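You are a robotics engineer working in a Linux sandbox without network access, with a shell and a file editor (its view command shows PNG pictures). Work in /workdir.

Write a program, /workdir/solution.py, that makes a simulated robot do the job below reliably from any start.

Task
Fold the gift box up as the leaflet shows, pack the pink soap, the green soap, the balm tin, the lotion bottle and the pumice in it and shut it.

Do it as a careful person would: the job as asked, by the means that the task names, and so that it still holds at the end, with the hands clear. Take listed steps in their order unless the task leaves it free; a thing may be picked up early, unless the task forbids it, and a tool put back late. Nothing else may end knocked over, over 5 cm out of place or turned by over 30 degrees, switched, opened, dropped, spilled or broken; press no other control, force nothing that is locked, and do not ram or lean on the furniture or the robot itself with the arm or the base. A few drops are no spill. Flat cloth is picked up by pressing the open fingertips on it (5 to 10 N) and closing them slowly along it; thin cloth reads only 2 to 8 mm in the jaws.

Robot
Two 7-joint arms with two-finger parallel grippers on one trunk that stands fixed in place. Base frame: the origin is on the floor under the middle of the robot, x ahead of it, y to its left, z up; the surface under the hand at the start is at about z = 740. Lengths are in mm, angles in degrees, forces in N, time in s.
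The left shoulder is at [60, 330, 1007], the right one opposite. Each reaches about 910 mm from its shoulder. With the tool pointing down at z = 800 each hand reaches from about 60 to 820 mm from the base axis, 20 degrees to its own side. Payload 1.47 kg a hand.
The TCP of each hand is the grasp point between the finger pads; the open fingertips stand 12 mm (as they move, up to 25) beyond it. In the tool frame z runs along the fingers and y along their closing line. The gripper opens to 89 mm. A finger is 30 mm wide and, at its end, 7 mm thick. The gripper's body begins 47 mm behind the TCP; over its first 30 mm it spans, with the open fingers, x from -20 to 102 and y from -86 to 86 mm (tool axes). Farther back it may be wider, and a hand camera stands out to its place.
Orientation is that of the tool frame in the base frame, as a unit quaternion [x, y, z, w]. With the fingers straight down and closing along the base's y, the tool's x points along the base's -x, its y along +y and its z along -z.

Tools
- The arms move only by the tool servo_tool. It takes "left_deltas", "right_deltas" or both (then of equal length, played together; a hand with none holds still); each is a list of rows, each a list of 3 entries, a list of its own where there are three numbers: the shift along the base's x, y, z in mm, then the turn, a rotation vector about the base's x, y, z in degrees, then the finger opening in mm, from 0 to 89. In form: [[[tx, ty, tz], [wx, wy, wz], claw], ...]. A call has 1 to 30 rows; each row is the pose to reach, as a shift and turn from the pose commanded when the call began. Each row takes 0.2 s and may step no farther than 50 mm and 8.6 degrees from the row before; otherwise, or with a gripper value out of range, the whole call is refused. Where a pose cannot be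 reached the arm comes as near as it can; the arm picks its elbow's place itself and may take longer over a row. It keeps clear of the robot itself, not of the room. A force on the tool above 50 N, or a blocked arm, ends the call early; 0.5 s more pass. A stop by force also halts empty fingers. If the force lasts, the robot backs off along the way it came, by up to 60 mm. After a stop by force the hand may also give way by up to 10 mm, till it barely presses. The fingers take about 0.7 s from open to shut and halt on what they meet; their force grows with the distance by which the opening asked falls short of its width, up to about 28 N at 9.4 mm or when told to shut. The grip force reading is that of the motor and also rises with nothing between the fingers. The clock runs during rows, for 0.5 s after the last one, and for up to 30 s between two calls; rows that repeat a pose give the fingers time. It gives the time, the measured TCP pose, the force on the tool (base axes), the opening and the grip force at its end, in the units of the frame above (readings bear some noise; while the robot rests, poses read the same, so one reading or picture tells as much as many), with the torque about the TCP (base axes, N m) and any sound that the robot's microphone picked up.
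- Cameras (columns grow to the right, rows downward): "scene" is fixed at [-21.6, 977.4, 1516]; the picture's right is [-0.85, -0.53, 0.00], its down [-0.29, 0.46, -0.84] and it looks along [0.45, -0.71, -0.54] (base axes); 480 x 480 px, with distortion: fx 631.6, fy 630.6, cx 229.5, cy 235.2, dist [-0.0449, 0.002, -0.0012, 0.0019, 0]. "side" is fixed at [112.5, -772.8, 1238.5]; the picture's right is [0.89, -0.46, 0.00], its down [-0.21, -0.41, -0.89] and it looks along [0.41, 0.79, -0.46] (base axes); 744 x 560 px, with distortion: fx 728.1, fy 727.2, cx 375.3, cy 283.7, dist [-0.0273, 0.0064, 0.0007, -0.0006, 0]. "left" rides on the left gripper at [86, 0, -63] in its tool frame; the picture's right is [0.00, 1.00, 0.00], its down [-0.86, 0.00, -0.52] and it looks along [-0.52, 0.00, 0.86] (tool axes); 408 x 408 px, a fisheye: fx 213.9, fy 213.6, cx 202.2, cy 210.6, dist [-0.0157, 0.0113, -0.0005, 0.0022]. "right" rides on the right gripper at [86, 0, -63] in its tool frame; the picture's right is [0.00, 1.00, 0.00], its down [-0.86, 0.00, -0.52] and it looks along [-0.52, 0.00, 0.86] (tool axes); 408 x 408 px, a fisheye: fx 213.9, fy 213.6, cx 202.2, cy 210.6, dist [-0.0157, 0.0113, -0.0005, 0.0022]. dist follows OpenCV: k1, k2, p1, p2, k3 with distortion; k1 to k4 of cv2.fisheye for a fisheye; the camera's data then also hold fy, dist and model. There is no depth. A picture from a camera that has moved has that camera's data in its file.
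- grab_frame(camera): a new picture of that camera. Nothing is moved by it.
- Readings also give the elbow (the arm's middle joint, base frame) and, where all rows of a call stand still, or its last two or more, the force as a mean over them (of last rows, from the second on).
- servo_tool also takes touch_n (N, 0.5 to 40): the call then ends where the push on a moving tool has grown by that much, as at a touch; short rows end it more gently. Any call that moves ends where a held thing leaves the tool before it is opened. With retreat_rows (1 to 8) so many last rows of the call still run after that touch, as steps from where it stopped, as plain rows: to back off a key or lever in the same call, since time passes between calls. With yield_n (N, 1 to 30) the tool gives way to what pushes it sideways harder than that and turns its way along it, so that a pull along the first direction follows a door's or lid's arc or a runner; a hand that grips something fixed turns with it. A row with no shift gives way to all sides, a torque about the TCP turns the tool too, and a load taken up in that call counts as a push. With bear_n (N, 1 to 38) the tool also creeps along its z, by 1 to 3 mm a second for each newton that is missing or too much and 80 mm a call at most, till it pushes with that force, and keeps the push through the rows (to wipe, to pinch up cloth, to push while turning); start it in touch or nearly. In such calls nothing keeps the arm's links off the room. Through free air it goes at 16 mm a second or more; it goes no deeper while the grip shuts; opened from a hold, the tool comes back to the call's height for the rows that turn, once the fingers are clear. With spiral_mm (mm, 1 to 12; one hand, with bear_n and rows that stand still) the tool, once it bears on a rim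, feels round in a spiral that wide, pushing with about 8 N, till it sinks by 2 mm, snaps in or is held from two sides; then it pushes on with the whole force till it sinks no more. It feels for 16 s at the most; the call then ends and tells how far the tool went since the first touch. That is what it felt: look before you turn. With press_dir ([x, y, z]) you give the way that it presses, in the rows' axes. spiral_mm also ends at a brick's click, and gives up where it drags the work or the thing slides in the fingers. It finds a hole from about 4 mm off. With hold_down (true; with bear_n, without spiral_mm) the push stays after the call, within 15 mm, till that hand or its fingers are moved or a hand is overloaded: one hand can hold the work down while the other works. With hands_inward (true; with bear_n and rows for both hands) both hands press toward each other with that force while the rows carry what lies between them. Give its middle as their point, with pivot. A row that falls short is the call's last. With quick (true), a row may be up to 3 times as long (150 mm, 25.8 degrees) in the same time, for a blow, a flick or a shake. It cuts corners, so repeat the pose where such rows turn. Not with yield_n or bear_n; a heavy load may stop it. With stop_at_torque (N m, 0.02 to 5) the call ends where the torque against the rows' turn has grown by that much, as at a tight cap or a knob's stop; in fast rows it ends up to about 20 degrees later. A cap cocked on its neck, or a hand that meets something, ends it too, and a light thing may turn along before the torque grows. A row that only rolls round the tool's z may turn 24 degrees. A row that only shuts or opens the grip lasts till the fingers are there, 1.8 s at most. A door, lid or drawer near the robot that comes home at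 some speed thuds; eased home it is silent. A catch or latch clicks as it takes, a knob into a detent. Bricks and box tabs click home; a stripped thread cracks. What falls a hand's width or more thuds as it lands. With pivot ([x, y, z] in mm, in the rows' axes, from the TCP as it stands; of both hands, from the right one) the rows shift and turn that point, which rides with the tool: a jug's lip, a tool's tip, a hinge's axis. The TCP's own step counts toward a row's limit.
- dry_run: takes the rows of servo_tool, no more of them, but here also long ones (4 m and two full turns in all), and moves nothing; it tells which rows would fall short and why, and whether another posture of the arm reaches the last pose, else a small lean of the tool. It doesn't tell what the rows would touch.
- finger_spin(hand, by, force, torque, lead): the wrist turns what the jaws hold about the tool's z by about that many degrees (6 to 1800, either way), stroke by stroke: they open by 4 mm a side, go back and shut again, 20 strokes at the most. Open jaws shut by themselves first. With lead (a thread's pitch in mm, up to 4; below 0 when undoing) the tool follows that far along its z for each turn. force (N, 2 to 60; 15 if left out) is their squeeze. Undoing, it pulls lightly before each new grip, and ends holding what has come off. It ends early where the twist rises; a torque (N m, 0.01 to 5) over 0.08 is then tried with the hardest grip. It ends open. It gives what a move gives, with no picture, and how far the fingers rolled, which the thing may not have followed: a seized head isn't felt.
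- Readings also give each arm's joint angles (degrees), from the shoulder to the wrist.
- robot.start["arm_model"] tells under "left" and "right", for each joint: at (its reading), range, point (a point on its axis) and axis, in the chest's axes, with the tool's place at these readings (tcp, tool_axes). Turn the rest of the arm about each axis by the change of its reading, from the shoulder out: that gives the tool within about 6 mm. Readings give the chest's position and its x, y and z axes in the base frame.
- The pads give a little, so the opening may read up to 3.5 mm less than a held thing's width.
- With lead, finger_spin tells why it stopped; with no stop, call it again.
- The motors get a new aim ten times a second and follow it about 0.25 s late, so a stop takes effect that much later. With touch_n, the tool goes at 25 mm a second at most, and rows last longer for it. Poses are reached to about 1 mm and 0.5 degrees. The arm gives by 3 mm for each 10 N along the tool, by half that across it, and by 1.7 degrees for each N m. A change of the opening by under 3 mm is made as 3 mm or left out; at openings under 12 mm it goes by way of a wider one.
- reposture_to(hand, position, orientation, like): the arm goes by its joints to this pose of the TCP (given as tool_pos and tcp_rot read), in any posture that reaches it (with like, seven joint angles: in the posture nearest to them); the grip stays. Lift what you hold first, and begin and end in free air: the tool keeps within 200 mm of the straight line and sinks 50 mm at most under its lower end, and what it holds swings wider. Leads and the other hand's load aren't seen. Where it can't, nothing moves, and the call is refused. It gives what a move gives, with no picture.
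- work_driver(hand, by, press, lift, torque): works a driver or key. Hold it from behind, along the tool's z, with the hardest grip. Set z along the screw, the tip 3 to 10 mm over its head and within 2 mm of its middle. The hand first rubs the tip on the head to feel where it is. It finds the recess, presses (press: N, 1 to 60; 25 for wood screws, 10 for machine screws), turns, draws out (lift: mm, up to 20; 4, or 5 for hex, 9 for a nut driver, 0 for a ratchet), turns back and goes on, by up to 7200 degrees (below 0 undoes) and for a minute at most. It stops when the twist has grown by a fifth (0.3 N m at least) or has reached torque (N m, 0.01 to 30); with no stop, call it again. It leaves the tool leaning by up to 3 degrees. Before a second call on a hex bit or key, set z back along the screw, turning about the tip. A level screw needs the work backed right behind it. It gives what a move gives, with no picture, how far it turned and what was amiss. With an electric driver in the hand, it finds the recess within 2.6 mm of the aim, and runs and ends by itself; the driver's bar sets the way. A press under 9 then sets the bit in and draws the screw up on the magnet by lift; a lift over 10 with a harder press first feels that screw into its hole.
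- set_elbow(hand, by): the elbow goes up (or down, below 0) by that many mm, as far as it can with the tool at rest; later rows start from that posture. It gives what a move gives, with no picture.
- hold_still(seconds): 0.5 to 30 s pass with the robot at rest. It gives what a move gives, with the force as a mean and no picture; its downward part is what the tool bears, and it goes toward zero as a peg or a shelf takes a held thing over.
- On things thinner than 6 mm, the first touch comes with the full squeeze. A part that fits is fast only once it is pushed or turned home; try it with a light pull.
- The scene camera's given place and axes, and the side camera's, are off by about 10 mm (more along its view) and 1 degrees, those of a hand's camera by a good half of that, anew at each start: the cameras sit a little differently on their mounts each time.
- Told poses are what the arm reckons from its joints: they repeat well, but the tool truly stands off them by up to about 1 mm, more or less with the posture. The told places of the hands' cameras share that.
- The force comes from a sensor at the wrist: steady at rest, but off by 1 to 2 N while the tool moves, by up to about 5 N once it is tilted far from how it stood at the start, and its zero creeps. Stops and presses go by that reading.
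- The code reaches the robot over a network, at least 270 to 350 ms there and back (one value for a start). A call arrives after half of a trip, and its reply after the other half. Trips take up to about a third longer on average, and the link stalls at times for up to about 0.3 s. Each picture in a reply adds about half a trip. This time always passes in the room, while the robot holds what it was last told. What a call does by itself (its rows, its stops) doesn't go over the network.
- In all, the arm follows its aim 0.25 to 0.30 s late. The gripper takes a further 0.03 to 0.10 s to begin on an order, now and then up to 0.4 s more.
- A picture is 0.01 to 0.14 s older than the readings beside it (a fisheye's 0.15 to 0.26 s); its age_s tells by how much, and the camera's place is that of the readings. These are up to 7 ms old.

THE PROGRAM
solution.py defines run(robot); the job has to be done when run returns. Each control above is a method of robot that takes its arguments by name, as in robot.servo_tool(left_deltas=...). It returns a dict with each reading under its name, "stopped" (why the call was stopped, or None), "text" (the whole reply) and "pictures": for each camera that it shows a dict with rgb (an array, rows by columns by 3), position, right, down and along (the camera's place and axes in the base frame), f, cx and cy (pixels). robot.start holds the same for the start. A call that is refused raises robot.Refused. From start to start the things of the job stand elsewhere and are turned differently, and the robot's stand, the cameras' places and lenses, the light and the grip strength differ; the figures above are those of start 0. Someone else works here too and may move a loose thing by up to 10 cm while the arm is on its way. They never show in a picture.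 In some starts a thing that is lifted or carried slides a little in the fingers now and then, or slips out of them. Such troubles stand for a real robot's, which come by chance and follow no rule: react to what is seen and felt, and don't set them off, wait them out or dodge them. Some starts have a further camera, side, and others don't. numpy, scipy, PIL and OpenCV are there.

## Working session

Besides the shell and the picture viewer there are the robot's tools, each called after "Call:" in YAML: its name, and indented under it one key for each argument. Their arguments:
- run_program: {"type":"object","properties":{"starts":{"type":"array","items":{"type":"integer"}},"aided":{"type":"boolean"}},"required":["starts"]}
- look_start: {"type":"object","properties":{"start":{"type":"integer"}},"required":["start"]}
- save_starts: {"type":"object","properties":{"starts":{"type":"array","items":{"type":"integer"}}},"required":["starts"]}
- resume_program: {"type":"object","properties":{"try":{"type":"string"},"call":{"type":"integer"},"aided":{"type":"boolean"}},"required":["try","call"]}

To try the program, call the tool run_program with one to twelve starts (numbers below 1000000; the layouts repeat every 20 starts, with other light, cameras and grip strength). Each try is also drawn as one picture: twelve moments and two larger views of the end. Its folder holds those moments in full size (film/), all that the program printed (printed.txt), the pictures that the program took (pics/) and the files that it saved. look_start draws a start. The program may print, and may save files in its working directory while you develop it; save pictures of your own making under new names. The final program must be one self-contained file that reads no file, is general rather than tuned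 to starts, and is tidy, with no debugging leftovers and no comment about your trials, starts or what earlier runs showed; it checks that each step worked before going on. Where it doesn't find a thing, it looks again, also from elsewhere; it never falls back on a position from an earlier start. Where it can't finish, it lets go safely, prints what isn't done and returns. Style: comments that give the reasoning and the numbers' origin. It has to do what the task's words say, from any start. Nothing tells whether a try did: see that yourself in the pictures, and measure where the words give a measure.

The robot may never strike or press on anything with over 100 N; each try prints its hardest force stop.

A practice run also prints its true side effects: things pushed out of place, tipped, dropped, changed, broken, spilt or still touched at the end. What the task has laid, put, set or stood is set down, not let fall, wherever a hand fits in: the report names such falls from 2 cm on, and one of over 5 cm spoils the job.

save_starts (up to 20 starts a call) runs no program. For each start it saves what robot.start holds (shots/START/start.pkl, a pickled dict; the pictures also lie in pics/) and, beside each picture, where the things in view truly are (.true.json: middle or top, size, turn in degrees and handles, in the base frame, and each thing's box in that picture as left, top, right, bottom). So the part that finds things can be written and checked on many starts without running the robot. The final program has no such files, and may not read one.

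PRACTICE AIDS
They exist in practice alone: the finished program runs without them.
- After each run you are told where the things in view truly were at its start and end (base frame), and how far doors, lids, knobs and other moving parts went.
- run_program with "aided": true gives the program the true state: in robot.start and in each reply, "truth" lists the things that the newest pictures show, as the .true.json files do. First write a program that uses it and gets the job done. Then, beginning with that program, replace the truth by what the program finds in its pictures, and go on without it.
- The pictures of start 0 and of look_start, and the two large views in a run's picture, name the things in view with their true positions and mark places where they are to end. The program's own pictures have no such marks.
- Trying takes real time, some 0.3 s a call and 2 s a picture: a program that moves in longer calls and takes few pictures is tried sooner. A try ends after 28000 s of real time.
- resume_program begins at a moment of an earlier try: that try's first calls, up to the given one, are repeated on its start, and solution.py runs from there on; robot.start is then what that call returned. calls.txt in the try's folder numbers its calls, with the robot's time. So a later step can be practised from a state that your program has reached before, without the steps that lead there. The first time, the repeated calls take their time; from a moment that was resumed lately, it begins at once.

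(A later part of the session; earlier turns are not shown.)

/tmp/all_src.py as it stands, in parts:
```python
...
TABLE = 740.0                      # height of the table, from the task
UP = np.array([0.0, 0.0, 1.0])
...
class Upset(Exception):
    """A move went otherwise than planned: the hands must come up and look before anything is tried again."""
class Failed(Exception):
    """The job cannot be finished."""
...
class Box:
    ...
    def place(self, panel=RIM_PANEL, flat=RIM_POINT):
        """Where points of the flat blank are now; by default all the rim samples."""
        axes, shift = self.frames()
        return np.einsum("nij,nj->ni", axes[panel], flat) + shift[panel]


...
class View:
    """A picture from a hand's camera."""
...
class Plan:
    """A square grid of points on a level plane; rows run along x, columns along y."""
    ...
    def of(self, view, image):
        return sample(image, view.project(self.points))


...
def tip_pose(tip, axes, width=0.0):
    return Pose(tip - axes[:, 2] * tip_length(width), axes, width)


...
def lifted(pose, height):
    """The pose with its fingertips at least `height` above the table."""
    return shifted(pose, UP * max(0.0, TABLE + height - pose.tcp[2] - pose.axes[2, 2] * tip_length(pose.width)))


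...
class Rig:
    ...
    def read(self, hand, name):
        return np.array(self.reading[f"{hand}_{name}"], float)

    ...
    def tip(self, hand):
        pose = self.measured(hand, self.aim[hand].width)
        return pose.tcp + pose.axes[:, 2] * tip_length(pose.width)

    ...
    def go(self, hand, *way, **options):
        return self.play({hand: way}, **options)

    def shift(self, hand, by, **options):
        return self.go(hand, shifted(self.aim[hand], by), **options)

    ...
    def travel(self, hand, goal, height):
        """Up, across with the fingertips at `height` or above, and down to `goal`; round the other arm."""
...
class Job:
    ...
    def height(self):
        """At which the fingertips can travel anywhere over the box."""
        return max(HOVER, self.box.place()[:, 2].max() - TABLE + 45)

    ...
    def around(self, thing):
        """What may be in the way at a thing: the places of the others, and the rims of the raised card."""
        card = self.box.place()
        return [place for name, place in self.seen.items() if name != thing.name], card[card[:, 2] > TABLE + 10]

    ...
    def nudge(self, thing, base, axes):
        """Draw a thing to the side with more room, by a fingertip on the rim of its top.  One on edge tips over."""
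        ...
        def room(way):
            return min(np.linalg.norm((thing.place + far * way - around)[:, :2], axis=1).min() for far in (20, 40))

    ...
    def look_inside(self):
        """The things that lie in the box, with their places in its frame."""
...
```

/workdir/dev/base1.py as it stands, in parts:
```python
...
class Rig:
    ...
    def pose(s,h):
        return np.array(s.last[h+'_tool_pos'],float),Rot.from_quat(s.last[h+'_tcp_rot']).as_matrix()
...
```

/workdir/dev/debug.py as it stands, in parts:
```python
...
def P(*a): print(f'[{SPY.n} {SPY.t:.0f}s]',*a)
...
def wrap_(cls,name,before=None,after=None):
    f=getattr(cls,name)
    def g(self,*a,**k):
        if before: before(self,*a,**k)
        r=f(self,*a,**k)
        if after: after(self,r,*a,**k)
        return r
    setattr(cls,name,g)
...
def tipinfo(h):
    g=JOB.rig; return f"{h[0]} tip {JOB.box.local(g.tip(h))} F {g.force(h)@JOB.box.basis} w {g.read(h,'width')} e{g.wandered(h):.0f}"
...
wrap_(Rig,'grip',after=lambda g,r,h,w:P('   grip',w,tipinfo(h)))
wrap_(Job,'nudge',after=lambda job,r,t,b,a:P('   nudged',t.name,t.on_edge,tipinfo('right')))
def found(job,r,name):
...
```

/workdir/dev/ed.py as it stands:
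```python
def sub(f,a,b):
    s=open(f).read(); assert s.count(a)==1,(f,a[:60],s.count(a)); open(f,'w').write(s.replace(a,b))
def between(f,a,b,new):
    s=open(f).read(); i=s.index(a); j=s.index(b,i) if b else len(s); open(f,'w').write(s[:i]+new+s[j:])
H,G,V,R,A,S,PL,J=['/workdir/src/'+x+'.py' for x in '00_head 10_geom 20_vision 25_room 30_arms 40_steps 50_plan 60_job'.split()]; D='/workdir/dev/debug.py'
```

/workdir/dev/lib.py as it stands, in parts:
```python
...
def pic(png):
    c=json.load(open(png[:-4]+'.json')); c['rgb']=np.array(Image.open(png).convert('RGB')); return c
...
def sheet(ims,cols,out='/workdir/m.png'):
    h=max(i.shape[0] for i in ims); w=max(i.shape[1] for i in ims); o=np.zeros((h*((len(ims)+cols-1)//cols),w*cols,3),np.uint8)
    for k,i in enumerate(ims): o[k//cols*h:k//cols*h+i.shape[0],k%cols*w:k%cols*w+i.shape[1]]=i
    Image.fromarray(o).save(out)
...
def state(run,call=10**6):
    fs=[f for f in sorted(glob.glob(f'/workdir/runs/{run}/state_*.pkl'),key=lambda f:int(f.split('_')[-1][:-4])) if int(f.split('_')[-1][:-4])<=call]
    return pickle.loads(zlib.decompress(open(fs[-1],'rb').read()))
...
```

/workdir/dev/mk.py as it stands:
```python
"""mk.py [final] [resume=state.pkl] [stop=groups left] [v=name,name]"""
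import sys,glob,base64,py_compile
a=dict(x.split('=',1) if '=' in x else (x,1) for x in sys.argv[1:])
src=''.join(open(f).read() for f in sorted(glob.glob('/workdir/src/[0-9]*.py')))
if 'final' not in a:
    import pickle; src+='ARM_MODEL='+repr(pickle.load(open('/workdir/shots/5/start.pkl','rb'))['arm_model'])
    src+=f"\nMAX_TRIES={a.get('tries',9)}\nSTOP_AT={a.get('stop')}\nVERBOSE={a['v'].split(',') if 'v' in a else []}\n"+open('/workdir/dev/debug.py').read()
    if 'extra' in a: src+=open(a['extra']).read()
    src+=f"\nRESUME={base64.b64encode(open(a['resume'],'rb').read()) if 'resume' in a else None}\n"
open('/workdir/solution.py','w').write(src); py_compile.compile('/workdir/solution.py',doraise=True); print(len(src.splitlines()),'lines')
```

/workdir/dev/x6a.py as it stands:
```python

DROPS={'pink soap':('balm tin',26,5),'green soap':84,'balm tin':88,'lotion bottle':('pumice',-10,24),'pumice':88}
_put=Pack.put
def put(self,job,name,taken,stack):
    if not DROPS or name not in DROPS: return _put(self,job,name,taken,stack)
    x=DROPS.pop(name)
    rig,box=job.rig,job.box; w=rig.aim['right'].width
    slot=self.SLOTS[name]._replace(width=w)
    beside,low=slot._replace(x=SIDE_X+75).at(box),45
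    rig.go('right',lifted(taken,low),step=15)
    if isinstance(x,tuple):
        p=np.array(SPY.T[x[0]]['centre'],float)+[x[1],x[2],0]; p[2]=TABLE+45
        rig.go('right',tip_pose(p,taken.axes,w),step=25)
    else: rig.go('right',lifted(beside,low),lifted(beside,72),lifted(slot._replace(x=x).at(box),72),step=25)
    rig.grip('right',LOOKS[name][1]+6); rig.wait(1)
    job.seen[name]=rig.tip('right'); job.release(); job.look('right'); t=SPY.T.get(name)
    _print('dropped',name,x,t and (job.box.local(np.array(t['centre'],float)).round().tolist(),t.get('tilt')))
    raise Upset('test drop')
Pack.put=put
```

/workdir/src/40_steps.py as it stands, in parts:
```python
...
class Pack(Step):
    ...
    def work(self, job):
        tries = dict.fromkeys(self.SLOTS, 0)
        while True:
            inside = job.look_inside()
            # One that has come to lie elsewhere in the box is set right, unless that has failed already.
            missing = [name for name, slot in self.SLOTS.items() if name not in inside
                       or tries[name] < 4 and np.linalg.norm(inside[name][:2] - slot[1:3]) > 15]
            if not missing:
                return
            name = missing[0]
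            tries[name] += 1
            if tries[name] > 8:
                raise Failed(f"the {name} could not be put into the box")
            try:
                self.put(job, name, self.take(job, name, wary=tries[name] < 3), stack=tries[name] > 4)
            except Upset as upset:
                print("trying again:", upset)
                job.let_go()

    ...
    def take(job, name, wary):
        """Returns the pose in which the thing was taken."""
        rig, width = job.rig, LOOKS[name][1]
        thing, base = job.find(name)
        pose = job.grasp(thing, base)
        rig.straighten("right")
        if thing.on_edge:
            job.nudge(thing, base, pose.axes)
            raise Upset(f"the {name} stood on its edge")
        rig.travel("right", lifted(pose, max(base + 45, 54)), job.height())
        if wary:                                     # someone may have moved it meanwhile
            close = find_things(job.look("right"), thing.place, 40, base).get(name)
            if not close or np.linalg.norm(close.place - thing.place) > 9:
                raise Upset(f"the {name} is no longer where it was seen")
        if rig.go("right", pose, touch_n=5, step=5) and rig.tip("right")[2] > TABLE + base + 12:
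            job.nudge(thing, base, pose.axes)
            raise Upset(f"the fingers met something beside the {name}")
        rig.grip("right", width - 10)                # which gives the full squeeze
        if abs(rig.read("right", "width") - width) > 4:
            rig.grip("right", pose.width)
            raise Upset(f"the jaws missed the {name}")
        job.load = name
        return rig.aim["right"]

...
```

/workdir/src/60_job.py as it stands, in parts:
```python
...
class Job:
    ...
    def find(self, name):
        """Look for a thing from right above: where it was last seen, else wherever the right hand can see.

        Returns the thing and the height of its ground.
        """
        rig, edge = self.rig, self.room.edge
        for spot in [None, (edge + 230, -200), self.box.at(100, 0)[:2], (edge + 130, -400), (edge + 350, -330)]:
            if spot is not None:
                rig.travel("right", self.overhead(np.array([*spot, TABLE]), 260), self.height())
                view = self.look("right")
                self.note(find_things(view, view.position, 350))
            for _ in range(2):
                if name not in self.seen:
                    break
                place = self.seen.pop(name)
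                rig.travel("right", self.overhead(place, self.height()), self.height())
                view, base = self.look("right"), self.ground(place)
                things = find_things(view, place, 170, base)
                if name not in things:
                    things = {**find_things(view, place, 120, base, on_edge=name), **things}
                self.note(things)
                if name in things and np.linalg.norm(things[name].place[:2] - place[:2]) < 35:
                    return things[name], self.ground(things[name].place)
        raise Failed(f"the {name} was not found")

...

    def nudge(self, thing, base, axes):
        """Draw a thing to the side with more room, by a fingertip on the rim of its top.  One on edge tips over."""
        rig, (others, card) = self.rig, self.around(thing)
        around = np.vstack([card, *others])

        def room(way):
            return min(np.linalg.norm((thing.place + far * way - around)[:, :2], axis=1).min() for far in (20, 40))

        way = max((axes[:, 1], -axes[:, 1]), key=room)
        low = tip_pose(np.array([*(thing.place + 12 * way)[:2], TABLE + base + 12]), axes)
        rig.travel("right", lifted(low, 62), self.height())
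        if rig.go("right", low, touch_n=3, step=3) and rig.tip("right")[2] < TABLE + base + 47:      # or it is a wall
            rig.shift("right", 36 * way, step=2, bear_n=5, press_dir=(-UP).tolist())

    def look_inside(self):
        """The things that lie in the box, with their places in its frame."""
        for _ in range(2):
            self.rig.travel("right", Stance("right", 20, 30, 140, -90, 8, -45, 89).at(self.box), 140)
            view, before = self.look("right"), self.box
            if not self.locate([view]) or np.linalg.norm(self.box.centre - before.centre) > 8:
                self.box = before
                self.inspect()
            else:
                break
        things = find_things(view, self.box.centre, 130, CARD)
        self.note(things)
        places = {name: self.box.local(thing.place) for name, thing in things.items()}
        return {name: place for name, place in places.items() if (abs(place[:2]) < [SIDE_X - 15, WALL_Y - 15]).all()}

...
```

```bash
cd /workdir; grep -E "found|nudged|touch_n|trying" runs/072_start37/log.txt | sed 's/ lw=.*//' | cut -c1-170; ls runs/072_start37/pics | grep png | tr '\n' ' '; cat > dev/t_ask3.py <<'EOF'
exec(open('/workdir/dev/lib.py').read())
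M=state('067_start37')['mounts']['right']; ims=[]
for f in sorted(glob.glob('/workdir/runs/072_start37/pics/*right.png')):
    v=View('right',pic(f),M); p=np.array([410,-295,753.])
    if np.linalg.norm(v.position[:2]-p[:2])<60 and v.position[2]>950:
        pl=Plan(p,100,.8,28); ims.append(pl.of(v,v.rgb).astype(np.uint8))
sheet(ims,5)
EOF
python3 dev/t_ask3.py
```

```text
[393 850s]    found pink soap score 0.95 base 9.0 [ 407.  -175.1] 70 [ 407. -176.  759.] -109.0 0
[397 858s]        r tip [318.6  -4.   11.8] F [-0.5 -0.3 -0.5] w 61.6 e8 ['touch_n']
trying again: test drop
[412 884s]    found pink soap score 0.86 base 9.0 [ 398.4 -287.3] 72 [ 399. -287.  769.] -107.0 41
trying again: the pink soap is no longer where it was seen
[422 904s]    found pink soap score 0.85 base 9.0 [ 398.4 -286.6] 72 [ 399. -287.  769.] -107.0 41
[424 910s]        r tip [428.5 -21.3  27.5] F [-0.7 -0.3  0.2] w 45.6 e2 ['touch_n']
[426 917s]        r tip [433.8 -11.8  36.9] F [-0.4 -0.2 -0.4] w 0.0 e1 ['touch_n']
[427 922s]    nudged pink soap False r tip [446.7  21.7  21.6] F [-2.  -2.4  4.4] w 0.0 e1
trying again: the fingers met something beside the pink soap
[433 934s]    found pink soap score 0.86 base 9.0 [ 397.7 -286.6] 72 [ 398. -287.  769.] -106.0 40
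[435 940s]        r tip [428.9 -21.7  27.5] F [-0.6 -0.3  0.6] w 46.0 e3 ['touch_n']
[437 946s]        r tip [434.2 -11.8  36.4] F [-0.7  0.2 -0.3] w 0.0 e2 ['touch_n']
[438 951s]    nudged pink soap False r tip [447.4  20.7   9.4] F [-2.  -2.4  2.9] w 0.0 e3
trying again: the fingers met something beside the pink soap
[444 964s]    found pink soap score 0.85 base 9.0 [ 397.  -286.6] 72 [ 397. -287.  769.] -106.0 40
[446 970s]        r tip [427.8 -22.6  26.3] F [-0.5 -0.4  0.3] w 62.0 e2 ['touch_n']
[448 977s]        r tip [433.8 -12.3  36.5] F [-1.  -0.2 -0.6] w 0.0 e2 ['touch_n']
[449 981s]    nudged pink soap False r tip [446.9  19.5   9.5] F [-3.3 -4.1  5.7] w 0.0 e3
trying again: the fingers met something beside the pink soap
[455 995s]    found pink soap score 0.95 base 9.0 [ 410.3 -290.6] 72 [ 410. -291.  768.] -108.0 90
[457 1002s]        r tip [437.7   1.5  47.6] F [-0.9 -0.1 -0.3] w 0.0 e4 ['touch_n']
[458 1006s]    nudged pink soap True r tip [451.3  34.3  30.6] F [-1.1  0.2 -0.3] w 0.0 e5
trying again: the pink soap stood on its edge
[464 1020s]    found pink soap score 0.95 base 9.0 [ 426.7 -296.6] 69 [ 427. -297.  759.] -110.0 180
[466 1026s]        r tip [441.3   5.8  27. ] F [-0.8 -1.5  1.7] w 46.0 e2 ['touch_n']
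[468 1033s]        r tip [435.4  -5.7  29.5] F [-1.  -0.  -0.6] w 0.0 e1 ['touch_n']
[469 1038s]    nudged pink soap False r tip [420.2 -35.7  20.1] F [1.2 1.5 4.6] w 0.0 e6
trying again: the fingers met something beside the pink soap
[475 1051s]    found pink soap score 0.95 base 9.0 [ 426.7 -296.6] 69 [ 427. -297.  759.] -110.0 180
[477 1057s]        r tip [440.7   5.7  27.7] F [-0.9 -0.2 -0.5] w 46.0 e1 ['touch_n']
[479 1064s]        r tip [435.4  -5.7  29.6] F [-0.8 -0.1 -0.4] w 0.0 e1 ['touch_n']
[480 1069s]    nudged pink soap False r tip [419.7 -37.8  10. ] F [-1.2 -0.1 -0.7] w 0.0 e4
trying again: the fingers met something beside the pink soap
442_right.png 445_right.png 448_right.png 458_right.png 462_right.png 465_right.png 469_right.png 472_right.png 475_right.png 484_right.png 487_right.png 495_right.png 498_right.png 507_right.png 510_right.png 516_right.png 519_right.png 528_right.png 531_right.png 539_right.png 
```

View /workdir/m.png

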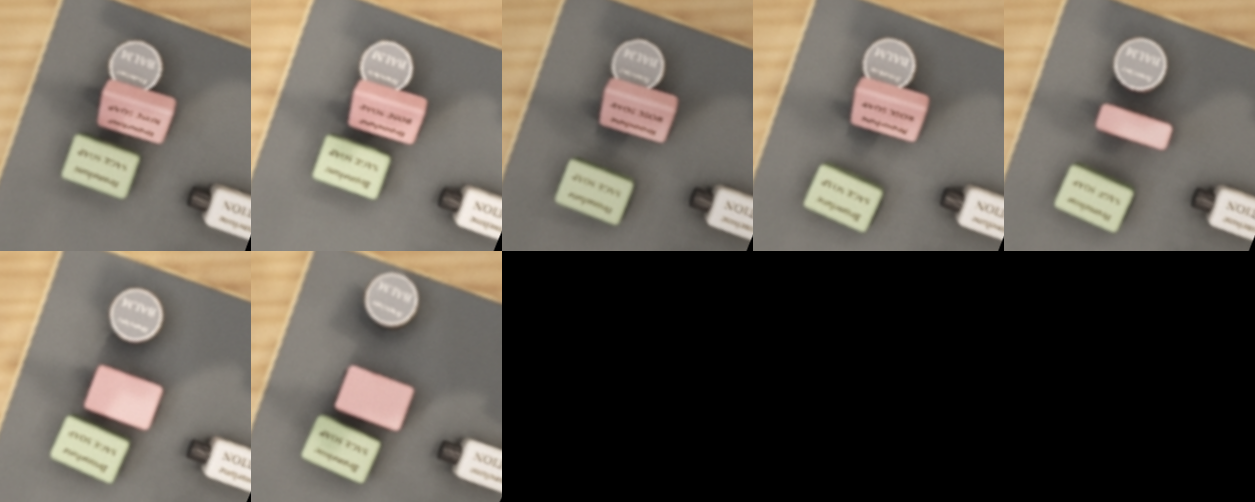

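```bash
cd /workdir; python3 - <<'EOF'
exec(open('dev/ed.py').read())
between(J,'''    def nudge(self, thing, base, axes):''','''    def look_inside(self):''','''    def room_along(self, thing, way, distances):
        """The least room at these distances from a thing in one direction; the others reach 25 mm round."""
        others, card = self.around(thing)
        spots = [(thing.place + far * way)[:2] for far in distances]
        return min(min(spot[0] - self.room.edge, np.linalg.norm(card[:, :2] - spot, axis=1).min(),
                       *(np.linalg.norm(other[:2] - spot) - 25 for other in others)) for spot in spots)

    def poke(self, place, base, axes):
        """Lower the shut fingers to half a flat thing's height.  Returns whether they touched something."""
        low = tip_pose(np.array([*place[:2], TABLE + base + 11]), axes)
        self.rig.travel("right", lifted(low, 62), self.height())
        return self.rig.go("right", low, touch_n=3, step=3)

    def tip_over(self, thing, base, axes):
        """Lay a thing flat that stands on edge: press on the rim of its top, and draw that to the freer side."""
        way = max((axes[:, 1], -axes[:, 1]), key=lambda way: self.room_along(thing, way, (20, 40)))
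        if self.poke(thing.place + 12 * way, base, axes) and self.rig.tip("right")[2] < TABLE + base + 47:   # no wall
            self.rig.shift("right", 36 * way, step=2, bear_n=5, press_dir=(-UP).tolist())

    def push_clear(self, thing, base, axes):
        """Push a thing out from between others by about 45 mm, if there is room for the fingers and for it."""
        ways = [sign * axes[:, k] for k in (0, 1) for sign in (-1, 1)]
        rooms = [self.room_along(thing, way, (-65, -45, 40, 60)) for way in ways]
        way = ways[np.argmax(rooms)]
        if max(rooms) > 15 and not self.poke(thing.place - 65 * way, base, axes):
            self.rig.shift("right", 68 * way, touch_n=4, step=5)

''')
sub(J,'''raise Failed(f"the {name} was not found")''','''raise Upset(f"the {name} was not found")''')
sub(S,'''            job.nudge(thing, base, pose.axes)
            raise Upset(f"the {name} stood''','''            job.tip_over(thing, base, pose.axes)
            raise Upset(f"the {name} stood''')
sub(S,'''job.nudge(thing, base, pose.axes)''','''job.push_clear(thing, base, pose.axes)''')
sub(S,'''            name = missing[0]
''','''            name = min(missing, key=lambda name: tries[name] // 2)       # the others may be what is in its way
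''')
sub(D,'''wrap_(Job,'nudge',after=lambda job,r,t,b,a:P('   nudged',t.name,t.on_edge,tipinfo('right')))''','''for n_ in ('tip_over','push_clear'): wrap_(Job,n_,after=lambda job,r,t,b,a:P('   nudged',t.name,t.on_edge,tipinfo('right')))''')
EOF
awk 'length>120' src/*.py; python3 dev/mk.py v=all tries=4 resume=runs/067_start37/state_386.pkl extra=dev/x6a.py
```

```text
1823 lines
```

Call:
resume_program:
  try: "067_start37"
  call: 386
  aided: true

```text
start 37: the program ran to its end; ended at 1301 s after 230 calls; force stops 0; side effects: gb pumice was dropped, not set down; pumice was let fall 6 cm into its place; picture: runs/073_start37/film.png
truly, at the start (base frame, mm): gift box middle [427.0, 86.0, 741.0], turned -62.0 degrees; pink soap middle [407.0, -176.0, 759.0], turned -109.0 degrees; gift box inside top [428.0, 87.0, 743.0], turned -62.0 degrees; green soap middle [443.0, -316.0, 759.0], turned -109.0 degrees; balm tin middle [363.0, -288.0, 758.0], turned -109.0 degrees; lotion bottle middle [481.0, -207.0, 759.0], turned -109.0 degrees; pumice middle [555.0, -238.0, 759.0], turned -109.0 degrees; gift box right side middle [483.0, -20.0, 741.0], turned to 0.0 degrees (shut 90.0, open 0.0); gift box back wall middle [514.0, 132.0, 741.0], turned to -0.0 degrees (shut 90.0, open 0.0); gift box right back ear middle [569.0, 26.0, 741.0], turned to 0.0 degrees (shut 90.0, open 0.0); gift box front wall middle [340.0, 40.0, 741.0], turned to -0.0 degrees (shut 90.0, open 0.0); gift box right front ear middle [395.0, -67.0, 741.0], turned to -0.0 degrees (shut 90.0, open 0.0); gift box wall top middle [316.0, 28.0, 741.0], turned to -0.0 degrees (shut 90.0, open 0.0); gift box fittings board middle [469.0, -272.0, 744.0], turned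 -109.0 degrees; gift box inner wall middle [292.0, 15.0, 741.0], turned to -0.0 degrees (shut 90.0, open 0.0); gift box left side middle [370.0, 193.0, 741.0], turned to 0.0 degrees (shut 90.0, open 0.0)
truly, at the end (base frame, mm): gift box middle [363.0, 138.0, 741.0], turned -87.0 degrees; pink soap middle [335.0, 196.0, 753.0], turned 3.0 degrees; green soap middle [336.0, 138.0, 753.0], turned 3.0 degrees; balm tin middle [393.0, 192.0, 752.0], turned -3.0 degrees; lotion bottle middle [398.0, 101.0, 753.0], turned -87.0 degrees; pumice middle [342.0, 75.0, 753.0], turned 0.0 degrees; gift box right lid wing middle [370.0, 46.0, 770.0], turned to 87.7 degrees (shut 90.0, open 0.0); gift box left lid wing middle [360.0, 231.0, 770.0], turned to 87.7 degrees (shut 90.0, open 0.0); gift box right side middle [369.0, 41.0, 766.0], turned to 89.3 degrees (shut 90.0, open 0.0); gift box left side middle [358.0, 235.0, 766.0], turned to 89.3 degrees (shut 90.0, open 0.0); gift box left back ear middle [428.0, 212.0, 766.0], turned to 93.4 degrees (shut 90.0, open 0.0); gift box right back ear middle [436.0, 72.0, 766.0], turned to 93.8 degrees (shut 90.0, open 0.0); gift box lid middle [368.0, 138.0, 788.0], turned to 90.3 degrees (shut 90.0, open 0.0); gift box back wall middle [437.0, 142.0, 766.0], turned to 90.6 degrees (shut 90.0, open 0.0); gift box wall top middle [292.0, 134.0, 790.0], turned to 80.7 degrees (shut 90.0, open 0.0); gift box lid flap middle [303.0, 135.0, 768.0], turned to 99.6 degrees (shut 90.0, open 0.0)
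truly, parts that move: gift box right side turns from 90 (shut) to 0 (open) degrees: 0 at the start, 0 to 89.3 on the way, 89.3 at the end; gift box back wall turns from 90 (shut) to 0 (open) degrees: -0 at the start, -0 to 90.7 on the way, 90.6 at the end; gift box right back ear turns from 90 (shut) to 0 (open) degrees: 0 at the start, 0 to 94.1 on the way, 93.8 at the end; gift box front wall turns from 90 (shut) to 0 (open) degrees: -0 at the start, -0 to 89.5 on the way, 89.5 at the end; gift box right front ear turns from 90 (shut) to 0 (open) degrees: -0 at the start, -0 to 89.6 on the way, 89.6 at the end; gift box wall top turns from 90 (shut) to 0 (open) degrees: -0 at the start, -0 to 80.8 on the way, 80.7 at the end; gift box inner wall turns from 90 (shut) to 0 (open) degrees: -0 at the start, -0 to 98.4 on the way, 98.4 at the end; gift box left side turns from 90 (shut) to 0 (open) degrees: 0 at the start, 0 to 89.3 on the way, 89.3 at the end
dropped pink soap ('balm tin', 26, 5) ([432.0, -24.0, 29.0], 44)
[406] trying again: test drop
[416] trying again: the pink soap is no longer where it was seen
dropped green soap 84 ([45.0, -21.0, 13.0], 180)
[436] trying again: test drop
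dropped balm tin 88 ([47.0, 35.0, 12.0], 180)
[473] trying again: test drop
dropped lotion bottle ('pumice', -10, 24) ([371.0, 102.0, 25.0], 90)
[510] trying again: test drop
[519] trying again: the lotion bottle stood on its edge
dropped pumice 88 ([66.0, -20.0, 13.0], 180)
[539] trying again: test drop
```

```bash
cd /workdir; ls; ls runs | tail -8; wc -l src/*.py; cat dev/mk.py; cat dev/x6.py
```

```text
__pycache__
dev
m.png
m2.png
m_left.png
m_scene.png
m_side.png
pics
runs
shots
solution.py
src
start0
t_sum.py
067_start39
067_start50
068_start37
069_start37
070_start37
071_start37
072_start37
073_start37
   36 src/00_head.py
  146 src/10_geom.py
  220 src/20_vision.py
  139 src/25_room.py
  287 src/30_arms.py
  477 src/40_steps.py
   74 src/50_plan.py
  319 src/60_job.py
 1698 total
"""mk.py [final] [resume=state.pkl] [stop=groups left] [v=name,name]"""
import sys,glob,base64,py_compile
a=dict(x.split('=',1) if '=' in x else (x,1) for x in sys.argv[1:])
src=''.join(open(f).read() for f in sorted(glob.glob('/workdir/src/[0-9]*.py')))
if 'final' not in a:
    import pickle; src+='ARM_MODEL='+repr(pickle.load(open('/workdir/shots/5/start.pkl','rb'))['arm_model'])
    src+=f"\nMAX_TRIES={a.get('tries',9)}\nSTOP_AT={a.get('stop')}\nVERBOSE={a['v'].split(',') if 'v' in a else []}\n"+open('/workdir/dev/debug.py').read()
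    if 'extra' in a: src+=open(a['extra']).read()
    src+=f"\nRESUME={base64.b64encode(open(a['resume'],'rb').read()) if 'resume' in a else None}\n"
open('/workdir/solution.py','w').write(src); py_compile.compile('/workdir/solution.py',doraise=True); print(len(src.splitlines()),'lines')

DROPS=DROPLIST
_put=Pack.put
def put(self,job,name,taken,stack):
    if not DROPS or name not in DROPS: return _put(self,job,name,taken,stack)
    x=DROPS.pop(name)
    rig,box=job.rig,job.box; w=rig.aim['right'].width
    slot=self.SLOTS[name]._replace(width=w)
    beside,low=slot._replace(x=SIDE_X+75).at(box),45
    rig.go('right',lifted(taken,low),step=15)
    if isinstance(x,tuple):
        p=np.array(SPY.T[x[0]]['centre'],float)+[x[1],x[2],0]; p[2]=TABLE+45
        rig.go('right',tip_pose(p,taken.axes,w),step=25)
    else: rig.go('right',lifted(beside,low),lifted(beside,72),lifted(slot._replace(x=x).at(box),72),step=25)
    rig.grip('right',LOOKS[name][1]+6); rig.wait(1)
    job.seen[name]=rig.tip('right'); job.release(); job.look('right'); t=SPY.T.get(name)
    _print('dropped',name,x,t and (job.box.local(np.array(t['centre'],float)).round().tolist(),t.get('tilt')))
    raise Upset('test drop')
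Pack.put=put
```

```bash
cd /workdir; cat src/60_job.py; cat dev/x6a.py | head -3
```

```text
# ---------------------------------------------------------------- the job

class Job:
    def __init__(self, robot):
        self.robot, self.rig = robot, Rig(robot)
        self.mounts = {hand: np.zeros(7) for hand in HANDS}
        self.box = self.room = None
        self.locked = set()          # creases that cannot move any more
        self.seen = {}               # where each thing was last seen
        self.load = None             # the thing in the right hand
        self.groups = []             # what is left to do

    def look(self, hand):
        self.rig.go(hand, self.rig.aim[hand])        # pictures lag by up to 0.26 s, so rest a moment first
        self.rig.take_over(hand)                     # in free air, this drops the offset that a press has left
        return View(hand, self.robot.grab_frame(camera=hand)["pictures"][hand], self.mounts[hand])

    def height(self):
        """At which the fingertips can travel anywhere over the box."""
        return max(HOVER, self.box.place()[:, 2].max() - TABLE + 45)

    def calibrate(self, hand):
        """Find the flat blank, and fit the mount of this hand's camera to views of it from all round."""
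        # From the blank's middle: x, y and the camera's side.  The right hand's second view takes in the things.
        places = {"left": [(-70, 0, 180), (-40, 110, 90), (40, 30, 0), (-20, 330, 90)],
                  "right": [(-40, -130, -90), (-30, -400, -90), (70, -160, 0), (-90, -110, 170)]}[hand]
        for aside in (0, 120, -120):
            views, self.mounts[hand][:] = [], 0
            for x, y, camera in places:
                pose = Pose(self.box.at(0, 60, 270) + [x, y + (0 if views else aside), 0], tool_axes(camera), 89)
                while Arm(hand, pose).spare < 15:
                    pose = shifted(pose, 10 * unit(SHOULDER[hand] + [300, 0, 0] - pose.tcp))
                self.rig.travel(hand, pose, 200)
                views.append(self.look(hand))
                if len(views) == 1:
                    self.box = fit_box(views, search_box(views[0], self.box, 250, 180))
            self.box = fit_box(views, self.box, mount=self.mounts[hand], widths=(12, 8, 5, 3, 3))
            # Had someone moved the blank between two of the pictures, they would not agree.
            counts = np.array([agreement([view], self.box) for view in views])
            if (counts[:, 0] >= 0.6 * counts[:, 1]).all() and counts[:, 0].sum() > 200:
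                self.rig.make_way(hand, 230)
                self.rig.straighten(hand)
                return views
        raise Failed("the flat box was not found")

    def survey(self):
        self.rig.jump("right", Pose(np.array([400.0, -330, 1020]), tool_axes(-90), 89))
        self.box = Box(450, 170, -70)                # the middle of the search, where both hands reach well
        left, right = self.calibrate("left"), self.calibrate("right")
        self.room = self.rig.room = Room(left + right, self.box)
        for view in right[:2]:
            self.note(find_things(view, view.position, 350))

    def note(self, things):
        self.seen.update({name: thing.place for name, thing in things.items()
                          if thing.place[0] > self.room.edge and self.room.look_up(self.room.tall, thing.place) > 0})

    def locate(self, views, steps=()):
        """Fit the box to the views, after telling how these steps came out.  Returns whether it is there."""
        for wide in (False, True):
            box = search_box(views[-1], self.box, 130, 24) if wide else self.box
            if steps:
                box = fit_box(views, box, widths=(9, 5))
            for step in steps:
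                if step.outcomes:
                    box = likeliest(views, box, step.outcomes)
            loose = {name: 5 for name, angle in box.folds.items() if angle > 5 and name not in self.locked}
            box = fit_box(views, box, loose)
            hits, due = agreement(views, box)
            if hits > 30 and hits > (0.55 if wide else 0.68) * due:
                self.box = box
                return True
        return False

    def inspect(self, steps=()):
        """Let go, and look at the box from both sides."""
        rig = self.rig
        rig.come_up(self.height())
        for higher in (0, 90):
            views = []
            for hand in sorted(HANDS, key=lambda hand: -abs(rig.tip(hand)[1] - self.box.centre[1])):
                outward = -SIGN[hand] * 90
                tip = self.box.at(0, 40, max(170, self.height() + 10) + higher) + heading(outward) * (125 + higher)
                with contextlib.suppress(Upset):         # a view from short of the place will do
                    rig.travel(hand, tip_pose(tip, tool_axes(outward, 15, outward)), self.height())
                views.append(self.look(hand))
                with contextlib.suppress(Upset):
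                    rig.straighten(hand)
            if self.locate(views, steps):
                return
        raise Failed("the box is not to be found any more")

    def make_room(self, groups):
        """Drag the box by a raised side to where the next steps can be done, unless they can be done here."""
        rig = self.rig
        for _ in range(3):
            box, here = self.box, spare(groups[0], self.box, self.room)
            if here >= 0:
                return
            for least, goal in work_places(groups, box, self.room)[:60]:
                free, stance, way = drag_plan(box, goal, self.room)
                if least > here + 4 and free >= 0:
                    break
            else:
                return
            # The side leans outward; the jaws come down over the middle of the part that they take.
            side = "right side" if stance.x > 0 else "left side"
            wide = stance._replace(x=stance.x + math.copysign(30 * cosd(box.folds[side]), stance.x), width=44).at(box)
            rig.travel(stance.hand, lifted(wide, 60), self.height())
            if rig.spare_along(stance.hand, [stance.at(place) for place in way]) < 15:
                rig.make_way(OTHER[stance.hand], self.height())
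            if not rig.go(stance.hand, wide, touch_n=5, step=5):
                rig.grip(stance.hand, 0)
                if 1 < rig.read(stance.hand, "width") < 7:
                    rig.go(stance.hand, *[shifted(stance.at(place), UP) for place in way[1:]], step=15, angle=4)
                rig.grip(stance.hand, 34)
            self.box = way[-1]
            self.inspect()

    def hold(self, stance, force):
        """Press a fingertip on the card and leave it there.  Leaning, it touches with its edge."""
        rig, hand = self.rig, stance.hand
        pose = shifted(stance.at(self.box), UP * HALF_FINGER * sind(stance.lean))
        rig.travel(hand, lifted(pose, self.height() + 10), self.height())
        rig.elbow_out(hand)
        rig.approach(hand, lifted(pose, 62))
        if not rig.go(hand, shifted(pose, 9 * UP), touch_n=5, step=5):
            rig.go(hand, shifted(pose, -9 * UP), touch_n=3, step=3)
        if abs(rig.read(hand, "tool_pos")[2] - pose.tcp[2]) > 6:
            raise Upset("the holding finger did not come down on the card")
        rig.bear(hand, force, -UP, hold_down=True, yield_n=1)
        rig.holder = hand

    def carry_out(self, group):
        rig = self.rig
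        if group.holder:
            self.hold(group.holder, group.force)
        for step in group.steps:
            if step.done(self.box):
                continue
            if group.holder:
                # Seen from right above the spot, the camera's remaining errors matter least.
                rig.travel(step.hand, lifted(step.stances[0].at(self.box), self.height()), self.height())
                if not self.locate([self.look(step.hand)]) or np.linalg.norm(
                        self.box.local(rig.tip(rig.holder))[:2] - group.holder[1:3]) > 12:
                    raise Upset("the box is not under the holding finger as planned")
            step.work(self)
            step.made, self.box = True, self.box.folded(step.folds)

    def finish(self, choices, later=()):
        """Do one of these groups, the one with the most room, until the pictures show all its steps done."""
        for _ in range(6):
            if len(choices) > 1:
                group = max(choices, key=lambda group: min(20, *spares(group, self.box, self.room)))
            else:
                group = choices[0]
            steps = [step for step in group.steps if not step.done(self.box)]
            try:
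                if len(choices) == 1:
                    self.make_room([group, *later])
                self.carry_out(group)
            except Upset as upset:
                print("trying again:", upset)
                self.let_go()
            self.inspect(steps)
            if all(step.done(self.box) for step in group.steps):
                return group
        raise Failed("gave up at the " + next(step.name for step in group.steps if not step.done(self.box)))

    def release(self):
        """Open the jaws just enough to clear the thing, and come up."""
        self.rig.grip("right", LOOKS[self.load][1] + 6)
        self.load = None
        self.rig.rise("right", 70)

    def let_go(self):
        """After an upset: set down what the hand still carries, and open jaws that hold the card."""
        rig = self.rig
        for hand in HANDS:
            rig.take_over(hand)
        if self.load:
            self.seen[self.load] = rig.tip("right")
            if rig.holds("right"):
                rig.shift("right", UP * (TABLE - rig.tip("right")[2]), touch_n=3, step=3)
            self.release()
        for hand in HANDS:
            if rig.holds(hand):
                rig.grip(hand, 34)

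    def ground(self, place):
        """The height of what a thing at this place lies on."""
        return BOARD_HEIGHT if self.room.look_up(self.room.low, place) < 0 else CARD / 2

    def find(self, name):
        """Look for a thing from right above: where it was last seen, else wherever the right hand can see.

        Returns the thing and the height of its ground.
        """
        rig, edge = self.rig, self.room.edge
        for spot in [None, (edge + 230, -200), self.box.at(100, 0)[:2], (edge + 130, -400), (edge + 350, -330)]:
            if spot is not None:
                rig.travel("right", self.overhead(np.array([*spot, TABLE]), 260), self.height())
                view = self.look("right")
                self.note(find_things(view, view.position, 350))
            for _ in range(2):
                if name not in self.seen:
                    break
                place = self.seen.pop(name)
                rig.travel("right", self.overhead(place, self.height()), self.height())
                view, base = self.look("right"), self.ground(place)
                things = find_things(view, place, 170, base)
                if name not in things:
                    things = {**find_things(view, place, 120, base, on_edge=name), **things}
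                self.note(things)
                if name in things and np.linalg.norm(things[name].place[:2] - place[:2]) < 35:
                    return things[name], self.ground(things[name].place)
        raise Upset(f"the {name} was not found")

    def overhead(self, place, height):
        """A pose of the right hand with its camera over `place`, from the side that suits the arm best."""
        def merit(pose):
            arm = Arm("right", pose)
            return min(arm_spare(arm, self.room), 30) - abs(arm.roll - 60) / 20

        above = np.array([*place[:2], TABLE + height])
        return max((tip_pose(above - 70 * heading(camera), tool_axes(camera), 89) for camera in range(-180, 180, 30)),
                   key=merit)

    def around(self, thing):
        """What may be in the way at a thing: the places of the others, and the rims of the raised card."""
        card = self.box.place()
        return [place for name, place in self.seen.items() if name != thing.name], card[card[:, 2] > TABLE + 10]

    def grasp(self, thing, base):
        """The pose in which to take a thing across its width, with the fingertips 3 mm above its ground."""
        length, width = LOOKS[thing.name][:2]
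        cameras = (thing.yaw, thing.yaw + 180) if length > width or thing.on_edge else range(0, 360, 15)
        others, card = self.around(thing)

        def merit(pose):
            arm = Arm("right", pose)
            fingers = [pose.tcp[:2] + way * (pose.width / 2 + 4) * pose.axes[:2, 1] for way in (-1, 1)]
            beside = [np.linalg.norm(finger - other[:2]) - 28 for finger in fingers for other in others]
            room = min(10, arm.spare, 2 * (160 - abs(arm.roll)), arm.distance(card) + 12, *beside)
            return room - abs(arm.roll - 60) / 50 + pose.width / 10

        tip = np.array([*thing.place[:2], TABLE + base + 3])
        return max((tip_pose(tip, tool_axes(camera), width + play) for camera in cameras for play in (24, 16, 8)),
                   key=merit)

    def room_along(self, thing, way, distances):
        """The least room at these distances from a thing in one direction; the others reach 25 mm round."""
        others, card = self.around(thing)
        spots = [(thing.place + far * way)[:2] for far in distances]
        return min(min(spot[0] - self.room.edge, np.linalg.norm(card[:, :2] - spot, axis=1).min(),
                       *(np.linalg.norm(other[:2] - spot) - 25 for other in others)) for spot in spots)

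    def poke(self, place, base, axes):
        """Lower the shut fingers to half a flat thing's height.  Returns whether they touched something."""
        low = tip_pose(np.array([*place[:2], TABLE + base + 11]), axes)
        self.rig.travel("right", lifted(low, 62), self.height())
        return self.rig.go("right", low, touch_n=3, step=3)

    def tip_over(self, thing, base, axes):
        """Lay a thing flat that stands on edge: press on the rim of its top, and draw that to the freer side."""
        way = max((axes[:, 1], -axes[:, 1]), key=lambda way: self.room_along(thing, way, (20, 40)))
        if self.poke(thing.place + 12 * way, base, axes) and self.rig.tip("right")[2] < TABLE + base + 47:   # no wall
            self.rig.shift("right", 36 * way, step=2, bear_n=5, press_dir=(-UP).tolist())

    def push_clear(self, thing, base, axes):
        """Push a thing out from between others by about 45 mm, if there is room for the fingers and for it."""
        ways = [sign * axes[:, k] for k in (0, 1) for sign in (-1, 1)]
        rooms = [self.room_along(thing, way, (-65, -45, 40, 60)) for way in ways]
        way = ways[np.argmax(rooms)]
        if max(rooms) > 15 and not self.poke(thing.place - 65 * way, base, axes):
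            self.rig.shift("right", 68 * way, touch_n=4, step=5)

    def look_inside(self):
        """The things that lie in the box, with their places in its frame."""
        for _ in range(2):
            self.rig.travel("right", Stance("right", 20, 30, 140, -90, 8, -45, 89).at(self.box), 140)
            view, before = self.look("right"), self.box
            if not self.locate([view]) or np.linalg.norm(self.box.centre - before.centre) > 8:
                self.box = before
                self.inspect()
            else:
                break
        things = find_things(view, self.box.centre, 130, CARD)
        self.note(things)
        places = {name: self.box.local(thing.place) for name, thing in things.items()}
        return {name: place for name, place in places.items() if (abs(place[:2]) < [SIDE_X - 15, WALL_Y - 15]).all()}

    def run(self):
        self.survey()
        first = self.finish(first_sides()).steps[0]
        self.groups = later_groups(first.name.split()[0])
        self.work_through()

    def work_through(self):
        while self.groups:
            group = self.finish(self.groups[:1], self.groups[1:])
            if isinstance(group.steps[0], FrontWall):
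                self.box, self.locked = self.box.folded(FrontWall.LOCKED), set(FrontWall.LOCKED)
            self.groups.pop(0)

    def give_up(self, reason):
        left = dict.fromkeys(step.name for group in self.groups for step in group.steps if not step.done(self.box))
        print(f"not done: {', '.join(left) or 'folding, packing and shutting the box'} ({reason})")
        for move in (self.let_go, lambda: self.rig.come_up(200)):
            with contextlib.suppress(Failed, Upset, self.robot.Refused):
                move()


def run(robot):
    job = Job(robot)
    try:
        job.run()
    except (Failed, Upset, robot.Refused) as error:
        job.give_up(error)

DROPS={'pink soap':('balm tin',26,5),'green soap':84,'balm tin':88,'lotion bottle':('pumice',-10,24),'pumice':88}
_put=Pack.put
```

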